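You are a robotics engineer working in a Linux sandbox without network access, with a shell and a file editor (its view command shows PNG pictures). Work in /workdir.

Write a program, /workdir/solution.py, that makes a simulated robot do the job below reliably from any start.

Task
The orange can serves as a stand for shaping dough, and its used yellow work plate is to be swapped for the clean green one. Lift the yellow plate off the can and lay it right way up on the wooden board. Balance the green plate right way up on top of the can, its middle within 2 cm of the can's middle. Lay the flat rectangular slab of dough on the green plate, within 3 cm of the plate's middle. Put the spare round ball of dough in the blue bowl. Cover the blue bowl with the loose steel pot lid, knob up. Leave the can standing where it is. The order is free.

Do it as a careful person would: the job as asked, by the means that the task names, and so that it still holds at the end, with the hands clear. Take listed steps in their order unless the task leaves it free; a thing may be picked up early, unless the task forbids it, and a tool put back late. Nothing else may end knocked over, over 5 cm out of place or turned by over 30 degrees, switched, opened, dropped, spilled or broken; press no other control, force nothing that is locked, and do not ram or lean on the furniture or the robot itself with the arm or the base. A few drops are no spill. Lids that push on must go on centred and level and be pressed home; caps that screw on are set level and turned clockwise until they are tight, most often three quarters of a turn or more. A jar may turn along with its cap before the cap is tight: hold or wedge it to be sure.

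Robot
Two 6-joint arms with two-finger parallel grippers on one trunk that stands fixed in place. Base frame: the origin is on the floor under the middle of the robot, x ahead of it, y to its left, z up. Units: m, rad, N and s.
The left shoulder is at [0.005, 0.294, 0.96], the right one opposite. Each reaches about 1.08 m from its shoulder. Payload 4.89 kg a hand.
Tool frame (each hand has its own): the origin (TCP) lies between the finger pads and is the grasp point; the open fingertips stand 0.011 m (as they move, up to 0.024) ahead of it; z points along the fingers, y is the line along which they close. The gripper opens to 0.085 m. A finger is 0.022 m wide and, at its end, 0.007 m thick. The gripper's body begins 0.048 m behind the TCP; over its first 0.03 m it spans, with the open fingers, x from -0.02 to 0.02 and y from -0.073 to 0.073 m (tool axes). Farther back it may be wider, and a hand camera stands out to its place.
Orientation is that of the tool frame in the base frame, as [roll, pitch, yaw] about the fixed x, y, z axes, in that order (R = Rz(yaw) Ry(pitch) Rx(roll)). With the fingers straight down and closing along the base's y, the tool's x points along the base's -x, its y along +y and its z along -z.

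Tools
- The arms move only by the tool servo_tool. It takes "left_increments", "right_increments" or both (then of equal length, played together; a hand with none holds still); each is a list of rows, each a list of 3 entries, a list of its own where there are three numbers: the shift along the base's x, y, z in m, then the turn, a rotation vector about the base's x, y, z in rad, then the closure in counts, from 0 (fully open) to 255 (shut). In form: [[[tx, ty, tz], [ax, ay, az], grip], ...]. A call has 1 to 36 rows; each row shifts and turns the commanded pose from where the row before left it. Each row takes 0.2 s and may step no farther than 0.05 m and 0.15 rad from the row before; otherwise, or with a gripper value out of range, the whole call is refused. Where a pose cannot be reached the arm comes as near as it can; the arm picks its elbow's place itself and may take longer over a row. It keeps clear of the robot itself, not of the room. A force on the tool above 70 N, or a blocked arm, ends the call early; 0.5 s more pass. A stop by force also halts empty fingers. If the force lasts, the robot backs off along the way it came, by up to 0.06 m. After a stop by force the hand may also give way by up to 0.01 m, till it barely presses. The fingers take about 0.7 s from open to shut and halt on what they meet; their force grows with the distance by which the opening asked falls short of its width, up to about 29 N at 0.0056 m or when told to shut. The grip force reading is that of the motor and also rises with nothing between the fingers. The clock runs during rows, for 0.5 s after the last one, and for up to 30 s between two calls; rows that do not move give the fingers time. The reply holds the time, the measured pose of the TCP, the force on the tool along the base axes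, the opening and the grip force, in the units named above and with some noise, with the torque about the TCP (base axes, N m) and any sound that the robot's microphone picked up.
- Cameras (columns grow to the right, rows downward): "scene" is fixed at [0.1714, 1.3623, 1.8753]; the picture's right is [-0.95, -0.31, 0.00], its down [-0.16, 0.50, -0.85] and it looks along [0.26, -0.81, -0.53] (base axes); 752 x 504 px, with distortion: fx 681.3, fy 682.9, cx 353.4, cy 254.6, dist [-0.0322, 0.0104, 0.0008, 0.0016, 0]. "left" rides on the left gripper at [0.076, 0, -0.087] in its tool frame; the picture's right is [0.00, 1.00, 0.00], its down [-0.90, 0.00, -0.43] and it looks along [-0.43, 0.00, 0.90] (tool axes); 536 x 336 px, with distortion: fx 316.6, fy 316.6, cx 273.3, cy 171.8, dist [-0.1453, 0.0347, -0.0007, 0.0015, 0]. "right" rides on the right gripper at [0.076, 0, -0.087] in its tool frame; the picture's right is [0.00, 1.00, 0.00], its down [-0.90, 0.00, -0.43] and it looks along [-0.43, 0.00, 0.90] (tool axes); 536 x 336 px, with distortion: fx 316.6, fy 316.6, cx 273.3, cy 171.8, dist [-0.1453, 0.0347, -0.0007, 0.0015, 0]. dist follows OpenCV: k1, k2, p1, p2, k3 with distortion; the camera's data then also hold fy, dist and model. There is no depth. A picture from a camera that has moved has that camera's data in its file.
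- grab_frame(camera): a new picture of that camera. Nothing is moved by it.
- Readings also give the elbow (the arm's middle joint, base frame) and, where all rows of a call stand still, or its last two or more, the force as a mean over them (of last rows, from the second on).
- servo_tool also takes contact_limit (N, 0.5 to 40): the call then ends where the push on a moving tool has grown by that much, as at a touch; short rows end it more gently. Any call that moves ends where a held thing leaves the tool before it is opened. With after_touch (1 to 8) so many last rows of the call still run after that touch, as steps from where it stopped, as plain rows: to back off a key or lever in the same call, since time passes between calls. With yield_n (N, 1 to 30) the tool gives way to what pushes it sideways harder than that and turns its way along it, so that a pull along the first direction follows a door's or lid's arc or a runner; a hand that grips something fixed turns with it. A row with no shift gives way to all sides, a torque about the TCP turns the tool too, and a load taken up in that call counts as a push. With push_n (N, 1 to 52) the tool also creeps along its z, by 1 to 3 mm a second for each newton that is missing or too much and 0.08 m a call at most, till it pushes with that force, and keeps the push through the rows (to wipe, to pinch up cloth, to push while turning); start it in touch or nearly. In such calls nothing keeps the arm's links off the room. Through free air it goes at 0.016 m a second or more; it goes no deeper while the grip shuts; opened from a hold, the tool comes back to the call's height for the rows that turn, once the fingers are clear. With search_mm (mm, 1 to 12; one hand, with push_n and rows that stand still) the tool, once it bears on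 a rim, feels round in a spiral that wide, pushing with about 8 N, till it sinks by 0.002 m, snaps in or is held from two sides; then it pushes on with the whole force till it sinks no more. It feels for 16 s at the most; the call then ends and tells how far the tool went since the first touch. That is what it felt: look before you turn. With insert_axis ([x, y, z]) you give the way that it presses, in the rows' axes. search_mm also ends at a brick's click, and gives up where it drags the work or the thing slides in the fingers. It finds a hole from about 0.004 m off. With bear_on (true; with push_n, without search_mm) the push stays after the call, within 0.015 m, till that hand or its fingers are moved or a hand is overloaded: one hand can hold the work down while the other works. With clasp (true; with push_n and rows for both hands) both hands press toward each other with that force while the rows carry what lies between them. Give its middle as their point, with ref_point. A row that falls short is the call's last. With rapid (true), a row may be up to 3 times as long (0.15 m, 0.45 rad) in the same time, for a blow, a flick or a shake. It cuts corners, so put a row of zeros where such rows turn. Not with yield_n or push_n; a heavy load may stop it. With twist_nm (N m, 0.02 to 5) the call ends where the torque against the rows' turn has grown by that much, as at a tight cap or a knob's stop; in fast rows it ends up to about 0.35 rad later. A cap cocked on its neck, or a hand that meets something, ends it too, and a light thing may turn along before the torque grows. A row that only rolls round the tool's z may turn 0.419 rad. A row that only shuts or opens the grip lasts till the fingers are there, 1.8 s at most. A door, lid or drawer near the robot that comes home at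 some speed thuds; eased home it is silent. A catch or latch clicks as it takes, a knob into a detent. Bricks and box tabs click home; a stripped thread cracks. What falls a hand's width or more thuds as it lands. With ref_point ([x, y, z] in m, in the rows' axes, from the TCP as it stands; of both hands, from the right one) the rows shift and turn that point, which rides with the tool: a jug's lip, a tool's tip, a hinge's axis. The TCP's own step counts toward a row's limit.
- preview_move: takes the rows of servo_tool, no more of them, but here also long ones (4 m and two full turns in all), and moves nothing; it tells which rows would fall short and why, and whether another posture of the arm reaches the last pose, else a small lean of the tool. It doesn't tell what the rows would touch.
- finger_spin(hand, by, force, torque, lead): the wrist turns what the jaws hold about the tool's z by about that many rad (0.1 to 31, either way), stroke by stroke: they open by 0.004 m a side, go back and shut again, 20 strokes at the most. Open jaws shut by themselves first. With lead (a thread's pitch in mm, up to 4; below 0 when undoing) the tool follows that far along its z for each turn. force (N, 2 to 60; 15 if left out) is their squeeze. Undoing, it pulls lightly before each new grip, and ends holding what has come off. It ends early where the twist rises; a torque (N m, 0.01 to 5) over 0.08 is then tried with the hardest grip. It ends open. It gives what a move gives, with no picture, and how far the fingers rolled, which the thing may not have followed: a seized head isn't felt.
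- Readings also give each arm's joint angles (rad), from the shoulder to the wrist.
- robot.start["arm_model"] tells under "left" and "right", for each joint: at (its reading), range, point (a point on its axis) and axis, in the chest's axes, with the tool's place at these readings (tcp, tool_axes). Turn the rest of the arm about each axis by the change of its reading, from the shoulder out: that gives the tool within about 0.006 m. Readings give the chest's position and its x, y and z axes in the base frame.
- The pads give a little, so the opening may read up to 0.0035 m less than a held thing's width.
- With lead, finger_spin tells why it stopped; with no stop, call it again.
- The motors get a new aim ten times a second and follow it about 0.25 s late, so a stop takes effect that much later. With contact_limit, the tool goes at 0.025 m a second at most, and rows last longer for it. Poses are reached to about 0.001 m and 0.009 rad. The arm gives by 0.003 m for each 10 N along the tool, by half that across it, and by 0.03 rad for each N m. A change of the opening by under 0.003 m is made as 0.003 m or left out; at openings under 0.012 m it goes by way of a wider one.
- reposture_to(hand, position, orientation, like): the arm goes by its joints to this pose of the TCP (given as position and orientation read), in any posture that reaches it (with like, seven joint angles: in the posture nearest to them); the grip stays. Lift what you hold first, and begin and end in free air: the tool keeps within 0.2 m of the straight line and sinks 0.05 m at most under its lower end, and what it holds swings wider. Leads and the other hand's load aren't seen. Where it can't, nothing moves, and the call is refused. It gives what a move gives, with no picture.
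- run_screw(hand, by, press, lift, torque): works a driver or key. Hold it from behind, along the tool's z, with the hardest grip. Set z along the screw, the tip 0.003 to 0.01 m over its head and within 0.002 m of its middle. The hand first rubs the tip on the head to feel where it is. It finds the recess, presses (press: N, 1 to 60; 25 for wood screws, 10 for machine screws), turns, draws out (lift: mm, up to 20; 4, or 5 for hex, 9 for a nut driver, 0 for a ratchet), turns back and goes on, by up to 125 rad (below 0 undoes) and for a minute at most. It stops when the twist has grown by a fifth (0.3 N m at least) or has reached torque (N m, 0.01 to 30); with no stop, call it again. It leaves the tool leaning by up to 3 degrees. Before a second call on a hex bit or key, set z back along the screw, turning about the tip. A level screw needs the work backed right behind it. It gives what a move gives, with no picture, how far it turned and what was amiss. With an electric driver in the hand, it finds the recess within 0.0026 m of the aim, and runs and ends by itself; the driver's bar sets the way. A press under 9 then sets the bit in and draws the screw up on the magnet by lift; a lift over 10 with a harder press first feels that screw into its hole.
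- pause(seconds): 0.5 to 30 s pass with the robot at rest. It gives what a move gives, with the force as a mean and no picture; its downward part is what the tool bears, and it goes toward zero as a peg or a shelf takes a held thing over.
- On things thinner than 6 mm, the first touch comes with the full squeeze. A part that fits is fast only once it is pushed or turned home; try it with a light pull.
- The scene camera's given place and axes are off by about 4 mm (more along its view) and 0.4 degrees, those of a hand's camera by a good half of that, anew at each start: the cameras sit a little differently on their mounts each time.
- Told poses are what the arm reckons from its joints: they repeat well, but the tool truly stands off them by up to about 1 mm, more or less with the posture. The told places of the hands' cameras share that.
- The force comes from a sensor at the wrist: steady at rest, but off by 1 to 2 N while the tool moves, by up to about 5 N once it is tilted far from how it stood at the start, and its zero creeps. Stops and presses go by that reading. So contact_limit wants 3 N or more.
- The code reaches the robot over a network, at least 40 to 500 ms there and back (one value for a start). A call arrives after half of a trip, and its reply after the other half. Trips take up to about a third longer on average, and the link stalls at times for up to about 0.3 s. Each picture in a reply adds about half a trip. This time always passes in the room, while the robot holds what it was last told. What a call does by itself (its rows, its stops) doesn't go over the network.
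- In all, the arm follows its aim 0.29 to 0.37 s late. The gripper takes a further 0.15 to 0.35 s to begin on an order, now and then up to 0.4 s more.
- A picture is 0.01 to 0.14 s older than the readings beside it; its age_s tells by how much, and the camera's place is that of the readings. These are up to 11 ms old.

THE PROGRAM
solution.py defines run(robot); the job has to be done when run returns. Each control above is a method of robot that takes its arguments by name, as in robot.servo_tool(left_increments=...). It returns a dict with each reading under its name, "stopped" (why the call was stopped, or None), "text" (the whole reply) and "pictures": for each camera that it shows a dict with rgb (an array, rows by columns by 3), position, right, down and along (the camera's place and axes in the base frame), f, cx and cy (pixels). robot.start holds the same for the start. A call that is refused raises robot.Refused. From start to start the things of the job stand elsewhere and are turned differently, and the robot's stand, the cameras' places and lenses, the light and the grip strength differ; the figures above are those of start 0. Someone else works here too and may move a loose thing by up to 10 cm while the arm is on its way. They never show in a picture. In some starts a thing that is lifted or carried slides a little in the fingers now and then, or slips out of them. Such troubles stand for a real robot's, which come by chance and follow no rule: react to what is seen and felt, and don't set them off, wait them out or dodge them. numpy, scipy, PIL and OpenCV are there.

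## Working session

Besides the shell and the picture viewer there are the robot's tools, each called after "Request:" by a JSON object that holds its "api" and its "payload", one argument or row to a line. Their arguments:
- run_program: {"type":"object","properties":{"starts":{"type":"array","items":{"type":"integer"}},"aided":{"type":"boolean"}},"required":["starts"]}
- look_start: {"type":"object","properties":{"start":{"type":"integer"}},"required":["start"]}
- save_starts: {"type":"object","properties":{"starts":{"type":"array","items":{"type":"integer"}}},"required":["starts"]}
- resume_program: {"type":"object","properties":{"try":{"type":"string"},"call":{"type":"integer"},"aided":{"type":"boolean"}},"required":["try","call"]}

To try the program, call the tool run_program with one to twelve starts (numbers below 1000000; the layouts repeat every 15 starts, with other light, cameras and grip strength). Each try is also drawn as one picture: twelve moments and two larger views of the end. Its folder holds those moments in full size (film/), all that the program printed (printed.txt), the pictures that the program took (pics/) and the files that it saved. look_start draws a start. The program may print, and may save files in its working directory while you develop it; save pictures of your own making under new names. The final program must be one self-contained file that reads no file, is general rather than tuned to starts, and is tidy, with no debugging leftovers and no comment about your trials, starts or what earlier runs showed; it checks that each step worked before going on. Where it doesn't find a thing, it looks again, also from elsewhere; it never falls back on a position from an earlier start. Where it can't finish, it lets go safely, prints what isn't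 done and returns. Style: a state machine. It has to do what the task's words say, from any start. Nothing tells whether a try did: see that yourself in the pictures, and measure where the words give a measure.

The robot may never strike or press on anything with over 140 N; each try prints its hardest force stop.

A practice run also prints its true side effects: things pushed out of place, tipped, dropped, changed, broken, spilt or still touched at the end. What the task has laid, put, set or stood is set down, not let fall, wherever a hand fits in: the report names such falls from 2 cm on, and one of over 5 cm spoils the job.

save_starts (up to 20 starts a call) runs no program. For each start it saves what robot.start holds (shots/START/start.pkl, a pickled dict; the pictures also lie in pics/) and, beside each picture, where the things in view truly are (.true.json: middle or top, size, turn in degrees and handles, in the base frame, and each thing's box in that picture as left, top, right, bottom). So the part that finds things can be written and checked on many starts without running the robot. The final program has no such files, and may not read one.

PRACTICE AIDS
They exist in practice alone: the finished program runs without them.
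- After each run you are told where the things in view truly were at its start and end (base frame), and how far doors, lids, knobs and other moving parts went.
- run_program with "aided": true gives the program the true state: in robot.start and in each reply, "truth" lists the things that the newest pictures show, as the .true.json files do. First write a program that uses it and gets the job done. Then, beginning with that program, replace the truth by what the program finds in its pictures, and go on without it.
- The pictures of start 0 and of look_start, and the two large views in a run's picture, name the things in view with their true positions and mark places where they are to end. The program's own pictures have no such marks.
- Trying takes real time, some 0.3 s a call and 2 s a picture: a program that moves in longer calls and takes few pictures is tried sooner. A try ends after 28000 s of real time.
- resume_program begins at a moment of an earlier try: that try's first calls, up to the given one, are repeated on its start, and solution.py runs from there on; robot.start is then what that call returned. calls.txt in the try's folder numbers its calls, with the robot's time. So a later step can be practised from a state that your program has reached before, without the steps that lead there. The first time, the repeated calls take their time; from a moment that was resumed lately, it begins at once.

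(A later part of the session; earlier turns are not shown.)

```bash
cd /workdir && ls && wc -l dev/* && cat build.sh && cat dev/f_task.py
```

```text
__pycache__
ba1.py
ba2.py
ba3.py
build.sh
data.py
dbg.py
dev
dev_bak1
dev_bak2
fake.py
feas.py
fk.sh
geo.py
kn.py
lidr.py
mont.py
ov.py
ovl.py
pics
rep.sh
replay.py
room1.py
room2.py
rp.py
runs
shots
show.py
sm.sh
sol_dev_016.py
solution.py
st.py
start0
sub.py
swap.py
t1.py
t2.py
t3.py
tmp1.py
tmp2.py
tmp3.py
tmp4.py
tmp5.py
tmp6.py
tmp7.py
tmp8.py
truth.py
view
vis.py
   108 dev/a_head.py
   255 dev/b_kin.py
    45 dev/base.py
   365 dev/c_plan.py
   568 dev/d_eyes.py
    33 dev/d_truth.py
    81 dev/e_rig.py
    26 dev/ex1.py
    51 dev/ex2.py
    16 dev/ex3.py
    30 dev/ex4.py
    29 dev/ex5.py
   561 dev/f_task.py
   276 dev/old_eyes.py
    35 dev/z_dev.py
  2479 total
#!/bin/sh
# ./build.sh: development build; ./build.sh final: without the DEV lines
cd /workdir
if [ "$1" = final ]; then cat dev/a_head.py dev/b_kin.py dev/c_plan.py dev/d_eyes.py dev/e_rig.py dev/f_task.py | grep -v '# DEV' > solution.py
else cat dev/a_head.py dev/b_kin.py dev/c_plan.py dev/d_eyes.py dev/e_rig.py dev/f_task.py dev/z_dev.py > solution.py; fi
python3 -m py_compile solution.py


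# ---------------------------------------------------------------- the job

STEPS = {
    "yellow": "lay the yellow plate on the board",
    "green": "balance the green plate on the can",
    "slab": "lay the slab of dough on the green plate",
    "ball": "put the ball of dough in the bowl",
    "lid": "cover the bowl with the lid",
}
SUPPORTS = {"yellow": "board", "green": "can", "slab": "green", "ball": "bowl", "lid": "bowl"}
CENTRED = {"yellow": 0.1, "green": 0.014, "slab": 0.023, "ball": 0.045, "lid": 0.014}    # leave room for error
REST_CAMERA = {"left": np.array([0.27, 0.42, 1.30]), "right": np.array([0.24, -0.25, 1.30])}
HOVER = 0.025           # height at which a carried thing waits over its place
SQUEEZES = {"slab": (0.89, 1.7), "ball": (0.91, 2.7)}    # first opening by the width, and the force (N) that holds
NUDGE_COST = 0.01       # how much clearance it is worth to do without a push
MOST_TRIES, MOST_VIEWS, MOST_SETBACKS = 6, 8, 30


def other_hand(hand):
    return HANDS[hand == "left"]


def aimed(camera_at, target, spin=0.0):
    """Tool pose(s) whose camera has the target a little above the picture's middle."""
    line = unit(target - camera_at)
    right = unit(np.cross(UP, line))
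    spin = np.asarray(spin, float)[..., None]
    right = np.cos(spin) * right + np.sin(spin) * np.cross(line, right)
    along = unit(line + 0.16 * np.cross(line, right))
    R = np.stack([right, np.cross(along, right), along], -1) @ CAMERA_AXES
    return camera_at - R @ CAMERA_AT, R


def spots_for(name, support):
    """Places (x, y, z, cost) for the middle of a thing's underside on its support."""
    middle = seat(support, name)
    if name == "yellow":
        return [(*(middle + k * support.R[:, 0]), 0.2 * abs(k)) for k in (0, -0.03, 0.03)]
    if name == "ball":
        shifts = [0 * UP] + [0.012 * heading(a) for a in (0.4, -0.6, -1.6)]
        return [(*(middle + above * UP + shift), 0.6 * above) for above in (0, 0.006, 0.014) for shift in shifts]
    return [(*middle, 0.0)]


def is_near(a, b, shift, swing):
    return np.linalg.norm(a[0] - b[0]) < shift and Rotation.from_matrix(a[1] @ b[1].T).magnitude() < swing


@dataclass
class Plan:
    name: str
    hand: str
    grasp: Poses
    score: float
    push: np.ndarray = None    # set where the thing is to be pushed by so much rather than taken

    @property
    def waiting(self):
        return way_out(self.name, self.grasp.p, self.grasp.R), self.grasp.R


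def best_score(plans):
    return max((plan.score for plan in plans), default=-np.inf)


class Job:
    """The state machine. Each state is a method that returns the next state."""

    def __init__(self, robot):
        self.refused = robot.Refused
        self.rig = Rig(robot)
        self.eyes = Eyes(self.rig)
        self.things = self.eyes.things
        self.supports = dict(SUPPORTS)
        self.tries = dict.fromkeys(STEPS, 0)
        self.views = dict.fromkeys(SHAPES, 0)
        self.failed = {name: [] for name in STEPS}    # tool orientations with which a grasp did not hold
        self.setbacks = self.refusals = 0
        self.plan = self.missing = self.origin = self.place = None

    def run(self):
        state = self.begin
        while state:
            log('STATE', state.__name__, self.plan and (self.plan.name, self.plan.hand), self.rig.reading['time'])  # DEV
            try:
                state = state()
            except (Setback, self.refused) as setback:
                print(f"Setback in {state.__name__}: {setback}")
                log(f"SETBACK in {state.__name__}: {setback}")  # DEV
                self.setbacks += 1
                state = self.recover if self.setbacks < MOST_SETBACKS + 5 else None
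        self.supports = SUPPORTS
        for name, words in STEPS.items():
            if not self.is_done(name):
                print(f"Not done: {words}.")

    # ---- what is known

    @property
    def held(self):
        return next(iter(self.eyes.carried.values()), None)

    def rests_on(self, name, support, within):
        if not (self.eyes.knows(name) and self.eyes.knows(support)):
            return False
        offset = self.things[name].p - seat(self.things[support], name)
        return np.linalg.norm(offset[:2]) < within and abs(offset[2]) < {"ball": 0.025, "slab": 0.012}.get(name, 0.008)

    def is_done(self, name):
        support = self.supports[name]
        if name in self.eyes.carried or not self.rests_on(name, support, CENTRED[name]):
            return False
        thing, support = self.things[name], self.things[support]
        if name == "yellow" and np.any(np.abs((thing.p - support.p) @ support.R)[:2] > BOARD[:2] / 2 - 0.06):
            return False
        return name == "ball" or thing.tilt < 0.15

    def is_ready(self, name):
        if not (self.eyes.knows(name) and self.eyes.knows(self.supports[name])):
            return False
        if name == "green":
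            return not self.rests_on("yellow", "can", 0.1)
        if name == "slab":
            return self.things["green"].tilt < 0.1
        if name == "ball":
            return not any(self.rests_on(cover, "bowl", 0.1) for cover in (*PLATES, "lid"))
        return name == "yellow" or self.is_done("ball")

    def under(self, thing):
        """The name of what a thing lies on."""
        supports = [other for other in self.eyes.others(thing.name) if self.eyes.bears(other, thing.name, thing.p)
                    and abs(seat(other, thing.name)[2] - thing.p[2]) < 0.012]
        return supports[0].name if supports else "counter"

    def has_hold(self):
        """Whether the newest picture or the fingers tell that the thing is still in the hand."""
        held, hand = self.held, self.eyes.carrier
        if held.name in self.eyes.seen:
            between_pads = lattice(np.array([-0.01, 0, 0.01])[:, None], 0, fingertip(held_width(held)) - np.array([0.002, 0.012]))
            if thing_distance(held, between_pads).min() < 0.004:
                return True
        if held.name in DOUGH:
            return self.rig.squeeze(hand) > 0.6
        return self.rig.width(hand) > 0.5 * held_width(held)

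    def rest_pose(self, hand):
        return aimed(REST_CAMERA[hand], self.eyes.room.corner + [0.2, 0.36, 0.02])

    def space(self, hand, things=None, other_at_rest=False):
        other = other_hand(hand)
        hull = self.rig.arms[other].hull(*self.rest_pose(other), FULL_OPEN) if other_at_rest else self.rig.hull(other)
        return Space(self.rig.arms[hand], self.eyes.room, (things or self.things).values(), hull)

    # ---- planning

    def rated_placements(self, space, held, things):
        support = things[self.supports[held.name]]
        options = placements(held, spots_for(held.name, support))
        return options, rate_placements(space.without(*self.riders(held.name)), held, options, support.name)

    def riders(self, name):
        return [rider for rider in DOUGH if name in PLATES and (rider in self.eyes.carried or self.rests_on(rider, name, 0.08))]

    def plans(self, name, hands, things):
        """Ways to go on with a thing, the best first. A slab that is hemmed in is first pushed clear."""
        found = self.takings(name, hands, things)
        if name == "slab" and best_score(found) < -NUDGE_COST:
            found += self.nudges(hands, things)
        return sorted(found, key=lambda plan: -plan.score)

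    def nudges(self, hands, things):
        """Ways to push the slab over the counter to where it can be taken."""
        slab, found = things["slab"], []
        for ahead, far in product(heading(np.arange(4) * np.pi / 2) @ slab.R.T, (0.025, 0.05, 0.08, 0.11)):
            options, push = pushing_poses(slab, ahead), (far + 0.008) * ahead
            rated = {hand: rate_pushes(self.space(hand, things, other_at_rest=True), slab, options, push) for hand in hands}
            if max(map(np.max, rated.values())) > -np.inf and self.under(slab) == "counter":
                later = self.takings("slab", HANDS, dict(things, slab=replace(slab, p=slab.p + far * ahead)))
                then = best_score(later) - 0.03 * far
                found += [Plan("slab", hand, options[i], min(scores[i], then) + 0.2 * scores[i] - NUDGE_COST, push)
                          for hand, scores in rated.items() for i in np.argsort(-scores)[:2]]
        return [plan for plan in found if plan.score > -np.inf]

    def takings(self, name, hands, things):
        """Ways to take a thing from which it can also be set down."""
        found = []
        for hand in hands:
            space = self.space(hand, things, other_at_rest=True)
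            options = grasps(things[name])
            scores = rate_grasps(space, things[name], options, self.under(things[name]))
            for R in self.failed[name]:
                scores -= 0.004 * (np.abs(options.R[..., 1] @ R[:, 1]) > 0.9) * (options.R[..., 2] @ R[:, 2] > 0.85)
            placed, best = {}, -np.inf
            for i in np.argsort(-scores)[:150]:
                if scores[i] == -np.inf or scores[i] < best - 0.004:
                    break
                style = 0 if name == "ball" else options.style[i]
                if style not in placed and len(placed) < 12:
                    held = expected_hold(things[name], options.p[i], options.R[i])
                    placed[style] = self.rated_placements(space, held, things)[1].max()
                score = min(scores[i], placed.get(style, -np.inf)) + 0.2 * scores[i]
                if score > -np.inf:
                    found.append(Plan(name, hand, options[i], score))
                    best = max(best, min(score, scores[i]))
        return found

    def slab_prospect(self, support=None):
        """The score of the best plan for the slab, with the green plate where it is or on a support."""
        green = Thing("green", seat(self.things[support], "green"), np.eye(3)) if support else self.things["green"]
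        return best_score(self.plans("slab", HANDS, dict(self.things, green=green)))

    def slab_comes_first(self):
        """Whether the green plate, once on the can, would be in the way of taking the slab."""
        afterwards = self.slab_prospect("can")
        return afterwards < 0.005 and self.slab_prospect() > afterwards + 0.003

    def shortlist(self, hand, options, scores, count=6):
        """Indices of a few good poses that differ in the arm's posture, the best and nearest first."""
        arm = self.rig.arms[hand]
        q = arm.joints(options.p, options.R)[0]
        scores = scores - 0.0015 * np.abs(q - arm.joints(*self.rig.pose(hand))[0]) @ JOINT_EFFORT
        chosen = []
        while len(chosen) < count and scores.max() > -np.inf:
            chosen.append(int(np.argmax(scores)))
            scores = np.where(np.abs(q - q[chosen[-1]]) @ JOINT_EFFORT < 0.4, -np.inf, scores)
        return chosen

    # ---- moving

    def router(self, hand, width=None):
        space = self.space(hand)
        if self.held and hand == self.eyes.carrier:
            return Router(space.without(*self.eyes.carried), self.rig.width(hand), self.held)
        return Router(space, max(self.rig.asked[hand], width or 0))

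    def travel(self, hand, pose, width=None):
        """Goes to a pose by a clear way. Returns False, without moving, where there is none."""
        router = self.router(hand, width)
        legs = router.find(self.rig.pose(hand), pose)
        if legs is None:
            log('  no route', hand, np.round(pose[0], 3), router.narrows[:2, 3].round(4))  # DEV
            return False
        if width is not None:
            self.rig.asked[hand] = width
        loaded = router.load is not None
        p, R = map(np.concatenate, zip(*legs))
        gaps = router.gaps(p, R)
        to_corner = np.concatenate([np.minimum(np.arange(len(leg)), np.arange(len(leg))[::-1]) for leg, _ in legs])
        pace = np.minimum(0.9 * minimum_filter1d(gaps, 9), 0.008 + 0.003 * to_corner).clip(0.008, 0.024 if loaded else 0.034)
        log('  travel', hand, np.round(pose[0], 3), 'legs', [(len(l[0]), round(float(router.gaps(*l).min()), 4)) for l in legs])  # DEV
        halts = np.linspace(0, len(p) - 1, 2 + loaded * (len(p) // 30)).astype(int)
        for first, last in zip(halts, halts[1:]):
            if first:
                self.check_hold(*HANDS)
                if np.any(self.router(hand).gaps(p[first:], R[first:]) < np.minimum(0.5 * gaps[first:] - 0.002, 0.006)):
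                    raise Setback("the way ahead is no longer clear")
            part = slice(first, last + 1)
            stopped = self.rig.play(hand, *paced(p[part], R[part], pace[part]))
            if stopped or np.linalg.norm(self.rig.pose(hand)[0] - p[last]) > 0.008:
                raise Setback(stopped or f"the {hand} hand fell short of its goal")
        return True

    def rest(self, hand):
        pose = self.rest_pose(hand)
        return is_near(self.rig.pose(hand), pose, 0.01, 0.1) or self.travel(hand, pose, FULL_OPEN if self.rig.pose(hand)[0][2] > COUNTER_TOP + 0.25 else None)

    def view(self, hand, name, target):
        """Brings a hand's camera to where it has a free view of a thing's place."""
        around, rise, spin, far, _ = grid(np.radians(np.arange(0, 360, 20)), np.radians([25, 40, 55, 70, 85]),
                                          np.radians(np.arange(0, 360, 45)), [0.26, 0.34])
        offset = far[:, None] * (np.cos(rise)[:, None] * heading(around) + np.sin(rise)[:, None] * UP)
        p, R = aimed(target + offset, target, spin)
        space = self.space(hand)
        gap = space.clearance(p, R, FULL_OPEN)
        line = target + np.linspace(0.1, 0.8, 24)[:, None, None] * offset
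        free = np.minimum(space.distance(line, len(offset), ("counter", name)).min(0), 0.04)
        effort = np.abs(space.arm.joints(p, R)[0] - space.arm.joints(*self.rig.pose(hand))[0]) @ JOINT_EFFORT
        score = np.where((gap > 0.02) & (effort > 0.3), 25 * free + (free > 0.003) + 0.6 * rise - 0.2 * effort - 2 * far, -np.inf)
        return any(self.travel(hand, (p[i], R[i])) for i in np.argsort(-score)[:4] if score[i] > -np.inf)

    def back_out(self, hand, name):
        p, R = self.rig.pose(hand)
        return self.rig.straight(hand, way_out(name, p, R), R, 0.008)

    def hover_over(self, options, scores):
        """Carries the held thing over the best of the placements that it can get to. Returns its index."""
        hand = self.eyes.carrier
        return next((i for i in self.shortlist(hand, options, scores)
                     if self.travel(hand, (options.p[i] + HOVER * UP, options.R[i]))), None)

    def check_hold(self, *cameras):
        self.eyes.look(*cameras)
        log('  hold', self.held.name, self.held.p.round(4), 'tilt %.1f' % np.degrees(self.things[self.held.name].tilt), 'seen', self.held.name in self.eyes.seen, 'w', self.rig.width(self.eyes.carrier), 'ff', self.rig.squeeze(self.eyes.carrier))  # DEV
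        if not self.has_hold():
            raise Setback(f"the {self.held.name} has slipped out")

    def close_on_dough(self, hand, held):
        """Closes only a little short of the dough's width, and afresh a little further while that is too loose."""
        part, firm = SQUEEZES[held.name]
        width = part * held_width(held)
        for again in range(3):
            if again:
                self.rig.open_to(hand, min(held_width(held) + 0.008, FULL_OPEN))
            self.rig.open_to(hand, width)
            force = self.rig.mean_squeeze(hand)
            log('    squeeze', round(width, 4), self.rig.width(hand), round(force, 1))  # DEV
            if force > firm:
                return True
            width -= min(0.0015 * (firm + 0.8 - force), 0.003)
        return force > 0.6 * firm

    def close_on_solid(self, hand, held):
        self.rig.open_to(hand, 0.0)
        for _ in range(2):
            log('    closed', self.rig.width(hand), self.rig.squeeze(hand))  # DEV
            if abs(self.rig.width(hand) - held_width(held)) < (0.003 if held.name in PLATES else 0.006):
                return True
            self.rig.pause()
        return False

    # ---- states

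    def begin(self):
        self.eyes.update()
        for hand in HANDS:
            self.rest(hand)
        self.eyes.look(*MOUNTS)
        self.eyes.room = measure_room(self.eyes.pictures)
        log('  room', self.eyes.room)  # DEV
        return self.choose

    def survey(self):
        for hand in HANDS:
            self.rest(hand)
        self.eyes.look(*MOUNTS)
        return self.choose

    def choose(self):
        """Looks for what is missing, goes on with what is held, or picks the next step that can be done."""
        giving_up = self.setbacks >= MOST_SETBACKS
        if self.is_done("slab") or self.tries["slab"] >= MOST_TRIES:
            self.supports["green"] = "can"
        waiting = [name for name in STEPS if not self.is_done(name) and self.tries[name] < MOST_TRIES]
        if self.held:
            needed = [self.supports[self.held.name]]
        else:
            needed = ["yellow", "board", "can"] if "yellow" in waiting else SHAPES
        self.views.update({name: 0 for name in SHAPES if self.eyes.knows(name)})
        self.missing = next((name for name in needed if not self.eyes.knows(name) and self.views[name] < MOST_VIEWS), None)
        if self.missing and not giving_up:
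            return self.seek
        if self.held:
            return self.put_aside if giving_up or self.refusals > 3 or not self.eyes.knows(needed[0]) else self.carry
        ready = [name for name in waiting if self.is_ready(name) and not giving_up]
        if ready[:2] == ["green", "slab"] and self.slab_comes_first():
            ready = ready[1::-1] + ready[2:]
        for name in ready:
            plans = self.plans(name, HANDS, self.things)
            if plans:
                self.plan = plans[0]
                self.tries[name] += 1
                return self.reach
            if name == "slab":
                return self.make_room
        return self.finish

    def make_room(self):
        """With no way to the slab, sends the green plate back onto the bowl if that opens one."""
        bowl_is_open = self.eyes.knows("bowl") and not self.rests_on("lid", "bowl", 0.1)
        if self.supports["green"] == "can" and bowl_is_open and self.slab_prospect("bowl") > -np.inf:
            self.supports["green"] = "bowl"
        else:
            self.tries["slab"] = MOST_TRIES
        return self.choose

    def seek(self):
        """Looks for a thing where it was last and then, view by view, where it could be hidden."""
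        name = self.missing
        self.views[name] += 1
        target = self.things[name].p if name in self.things and self.views[name] == 1 else self.eyes.hiding_place(name)
        free = [hand for hand in HANDS if not (self.held and hand == self.eyes.carrier)]
        log('  seek', name, target.round(3))  # DEV
        for hand in sorted(free, key=lambda hand: np.linalg.norm(self.rig.pose(hand)[0] - target)):
            if other_hand(hand) in free:
                self.rest(other_hand(hand))
            if self.view(hand, name, target + 0.01 * UP):
                break
        self.eyes.look(*MOUNTS)
        return self.choose

    def reach(self):
        """Takes a close look, and brings the open fingers before the thing."""
        name, hand = self.plan.name, self.plan.hand
        self.rest(other_hand(hand))
        self.view(hand, name, self.things[name].at(0.03))
        self.eyes.look(*HANDS)
        for _ in range(4):
            before = self.things.get(name)
            plans = self.plans(name, [hand], self.things) if self.is_ready(name) and not self.is_done(name) else []
            plan = next((plan for plan in plans[:6] if self.travel(hand, plan.waiting, float(plan.grasp.width))), None)
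            if plan is None:
                break
            g = plan.grasp; log('  plan', name, hand, 'score %.4f w %.3f' % (plan.score, g.width), 'p', g.p.round(4), 'z', g.R[:, 2].round(2), 'y', g.R[:, 1].round(2))  # DEV
            self.eyes.look(*HANDS)
            if not self.eyes.knows(name):
                break
            thing = self.things[name]
            self.plan = replace(plan, grasp=plan.grasp.following(before, thing))
            rating = rate_grasps(self.space(hand), thing, self.plan.grasp[None], self.under(thing))[0]
            if is_near(self.plan.waiting, plan.waiting, 0.005, 0.1) and rating > -np.inf:
                return self.grasp if plan.push is None else self.nudge
        return self.choose

    def nudge(self):
        """Lowers the shut fingers behind the slab and pushes it gently."""
        hand, start, slab = self.plan.hand, self.plan.grasp, self.things["slab"]
        self.rig.straight(hand, *self.plan.waiting, 0.005)
        stopped = (self.rig.straight(hand, start.p, start.R, 0.005, contact_limit=4)
                   or self.rig.straight(hand, start.p + self.plan.push, start.R, 0.005, contact_limit=5))
        p, ahead = self.rig.pose(hand)[0], unit(self.plan.push)
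        log('  nudged', (p - start.p).round(3), stopped)  # DEV
        self.eyes.expect(replace(slab, p=slab.p + max((p - start.p) @ ahead - 0.008, 0) * ahead), 0.1 * LYING)
        self.rig.straight(hand, p - 0.004 * ahead, start.R, 0.005)
        self.back_out(hand, "slab")
        self.eyes.look(*HANDS)
        return self.choose

    def grasp(self):
        name, hand, grasp = self.plan.name, self.plan.hand, self.plan.grasp
        self.rig.straight(hand, *self.plan.waiting, 0.005)
        stopped = self.rig.straight(hand, grasp.p, grasp.R, 0.005, contact_limit=5)
        log('  at grasp err', np.round(self.rig.pose(hand)[0] - grasp.p, 4), stopped)  # DEV
        before = self.things[name]
        self.eyes.look(*HANDS)
        if not self.eyes.knows(name) or not is_near((before.p, before.R), (self.things[name].p, self.things[name].R), 0.006, 0.15):
            raise Setback(f"the {name} has moved")
        held = expected_hold(self.things[name], *self.rig.pose(hand))
        arrived = np.linalg.norm(self.rig.pose(hand)[0] - grasp.p) < 0.004
        if not (arrived and (self.close_on_dough if name in DOUGH else self.close_on_solid)(hand, held)):
            self.failed[name].append(grasp.R)
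            raise Setback(f"the fingers did not get a grip on the {name}")
        self.origin, self.refusals = self.things[name], 0
        self.eyes.take_up(hand, held, self.riders(name))
        return self.lift

    def lift(self):
        """Draws the thing clear of its neighbours and raises it, again if it droops onto its support."""
        hand = self.eyes.carrier
        aside = np.vstack([0 * UP, *(far * heading(np.arange(16) * np.pi / 8) for far in (0.005, 0.01))])
        for again in range(3):
            router, (p, R) = self.router(hand), self.rig.pose(hand)
            frames, below = np.tile(R, (len(aside), 1, 1)), ("counter", self.under(self.origin))
            gaps = np.min([router.space.clearance(p + rise * UP + aside, frames, router.width, router.load, below)
                           for rise in (0.003, 0.01, 0.018)], axis=0)
            best = np.argmax(np.minimum(gaps, 0.008) - 0.2 * np.linalg.norm(aside, axis=1))
            if again and (gaps[best] < LEAST_GAP or router.gaps(p[None], R[None])[0] > 0.005):
                break
            path = p + aside[best] + np.array([0.002, 0.004, 0.008, 0.013, 0.018])[:, None] * UP
            log('  lift', aside[best].round(3), gaps[[0, best]].round(4))  # DEV
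            stopped = self.rig.play(hand, path, frames[:len(path)])
            if stopped:
                raise Setback(stopped)
            self.check_hold(*HANDS)
        return self.choose

    def carry(self):
        """Brings the thing over its place, and corrects for how it hangs and for where the place now is."""
        hand, support = self.eyes.carrier, self.supports[self.held.name]
        chosen = None
        for _ in range(5):
            options, scores = self.rated_placements(self.router(hand).space, self.held, self.things)
            if chosen is not None and scores[chosen] > -np.inf:
                self.place = options[chosen]
                log('  place score %.4f' % scores[chosen], 'p', self.place.p.round(4), 'z', self.place.R[:, 2].round(2))  # DEV
                if is_near(self.rig.pose(hand), (self.place.p + HOVER * UP, self.place.R), 0.008, 0.25 if self.held.name in DOUGH else 0.1):
                    return self.set_down
            if chosen is not None:
                scores -= 0.01 * Rotation.from_matrix(options.R @ self.rig.pose(hand)[1].T).magnitude()
                scores[chosen] += 0.002
            chosen = self.hover_over(options, scores)
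            if chosen is None:
                return self.put_aside
            self.check_hold(*HANDS)
            if not self.eyes.knows(support):
                return self.choose
        raise Setback(f"the {self.held.name} does not stay over its place")

    def set_down(self):
        name, hand, place = self.held.name, self.eyes.carrier, self.place
        support = self.supports[name]
        self.rig.straight(hand, place.p + HOVER * UP, place.R, 0.005)
        before = self.things[support]
        stopped = self.rig.straight(hand, place.p - 0.008 * UP, place.R, 0.004, contact_limit=5 if name == "lid" else 3)
        log('  down err', np.round(self.rig.pose(hand)[0] - place.p, 4), 'F', self.rig.reading[hand + '_wrist_force'], 'w', self.rig.width(hand), stopped)  # DEV
        self.check_hold(*HANDS)
        if not self.eyes.knows(support) or flat_distance(before.p, self.things[support].p) > 0.008:
            raise Setback(f"the {support} has moved")
        if self.rig.pose(hand)[0][2] - place.p[2] > 0.009 + 0.002 * self.refusals:
            self.refusals += 1
            raise Setback(f"the {name} met something above its place")
        return self.release

    def put_aside(self):
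        """Sets the thing down where it came from or on a free part of the counter, or else right below."""
        hand, held = self.eyes.carrier, self.held
        free = (self.eyes.room.corner + lattice(np.arange(0.1, 0.4, 0.07)[:, None], np.arange(0.12, 0.75, 0.07), 0)).reshape(-1, 3)
        options = placements(held, [(*self.origin.p, 0.0)] + [(*spot, 0.005) for spot in free])
        chosen = None
        if self.setbacks < MOST_SETBACKS + 2:
            chosen = self.hover_over(options, rate_placements(self.router(hand).space, held, options, self.under(self.origin)))
        self.failed[held.name].append(self.plan.grasp.R)
        p, R = self.rig.pose(hand)
        drop = HOVER if chosen is not None else absolute(held, p, R).p[2] - COUNTER_TOP
        self.rig.straight(hand, p - (drop + 0.008) * UP, R, 0.004, contact_limit=3)
        return self.release

    def release(self):
        name, hand, width = self.held.name, self.eyes.carrier, release_width(self.held)
        self.eyes.let_go()
        self.rig.open_to(hand, width, 0.003 * UP if name in PLATES else 0 * UP)
        stopped = self.back_out(hand, name)
        if stopped:
            raise Setback(stopped)
        self.eyes.look(*HANDS)
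        return self.choose

    def recover(self):
        """Goes on with a thing that is still held; else draws the empty hand back and looks afresh."""
        self.rig.pause()
        if self.held:
            hand = self.eyes.carrier
            self.eyes.look(*MOUNTS)
            log('  hold', self.held.name, self.held.p.round(4), 'seen', self.held.name in self.eyes.seen, 'w', self.rig.width(hand), 'ff', self.rig.squeeze(hand))  # DEV
            if self.has_hold():
                return self.lift if self.router(hand).gaps(*(part[None] for part in self.rig.pose(hand)))[0] < 0.003 else self.choose
            self.failed[self.held.name].append(self.plan.grasp.R)
            self.eyes.let_go()
        if self.plan and self.rig.pose(self.plan.hand)[0][2] < COUNTER_TOP + 0.2:
            hand, name = self.plan.hand, self.plan.name
            self.rig.open_to(hand, max(self.rig.asked[hand], float(self.plan.grasp.width)))
            p, R = self.rig.pose(hand)
            gaps = self.router(hand).gaps(np.array([p, way_out(name, p, R)]), np.array([R, R]))
            if gaps[1] > min(gaps[0], 0.003):
                self.back_out(hand, name)
        return self.survey

    def finish(self):
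        """Draws both hands back, and takes up again whatever a last look shows to be undone."""
        done = [name for name in STEPS if self.is_done(name)]
        for hand in HANDS:
            self.rest(hand)
        self.eyes.look(*MOUNTS)
        if all(map(self.is_done, done)):
            return None
        raise Setback("a finished step has come undone")


def run(robot):
    Job(robot).run()
```

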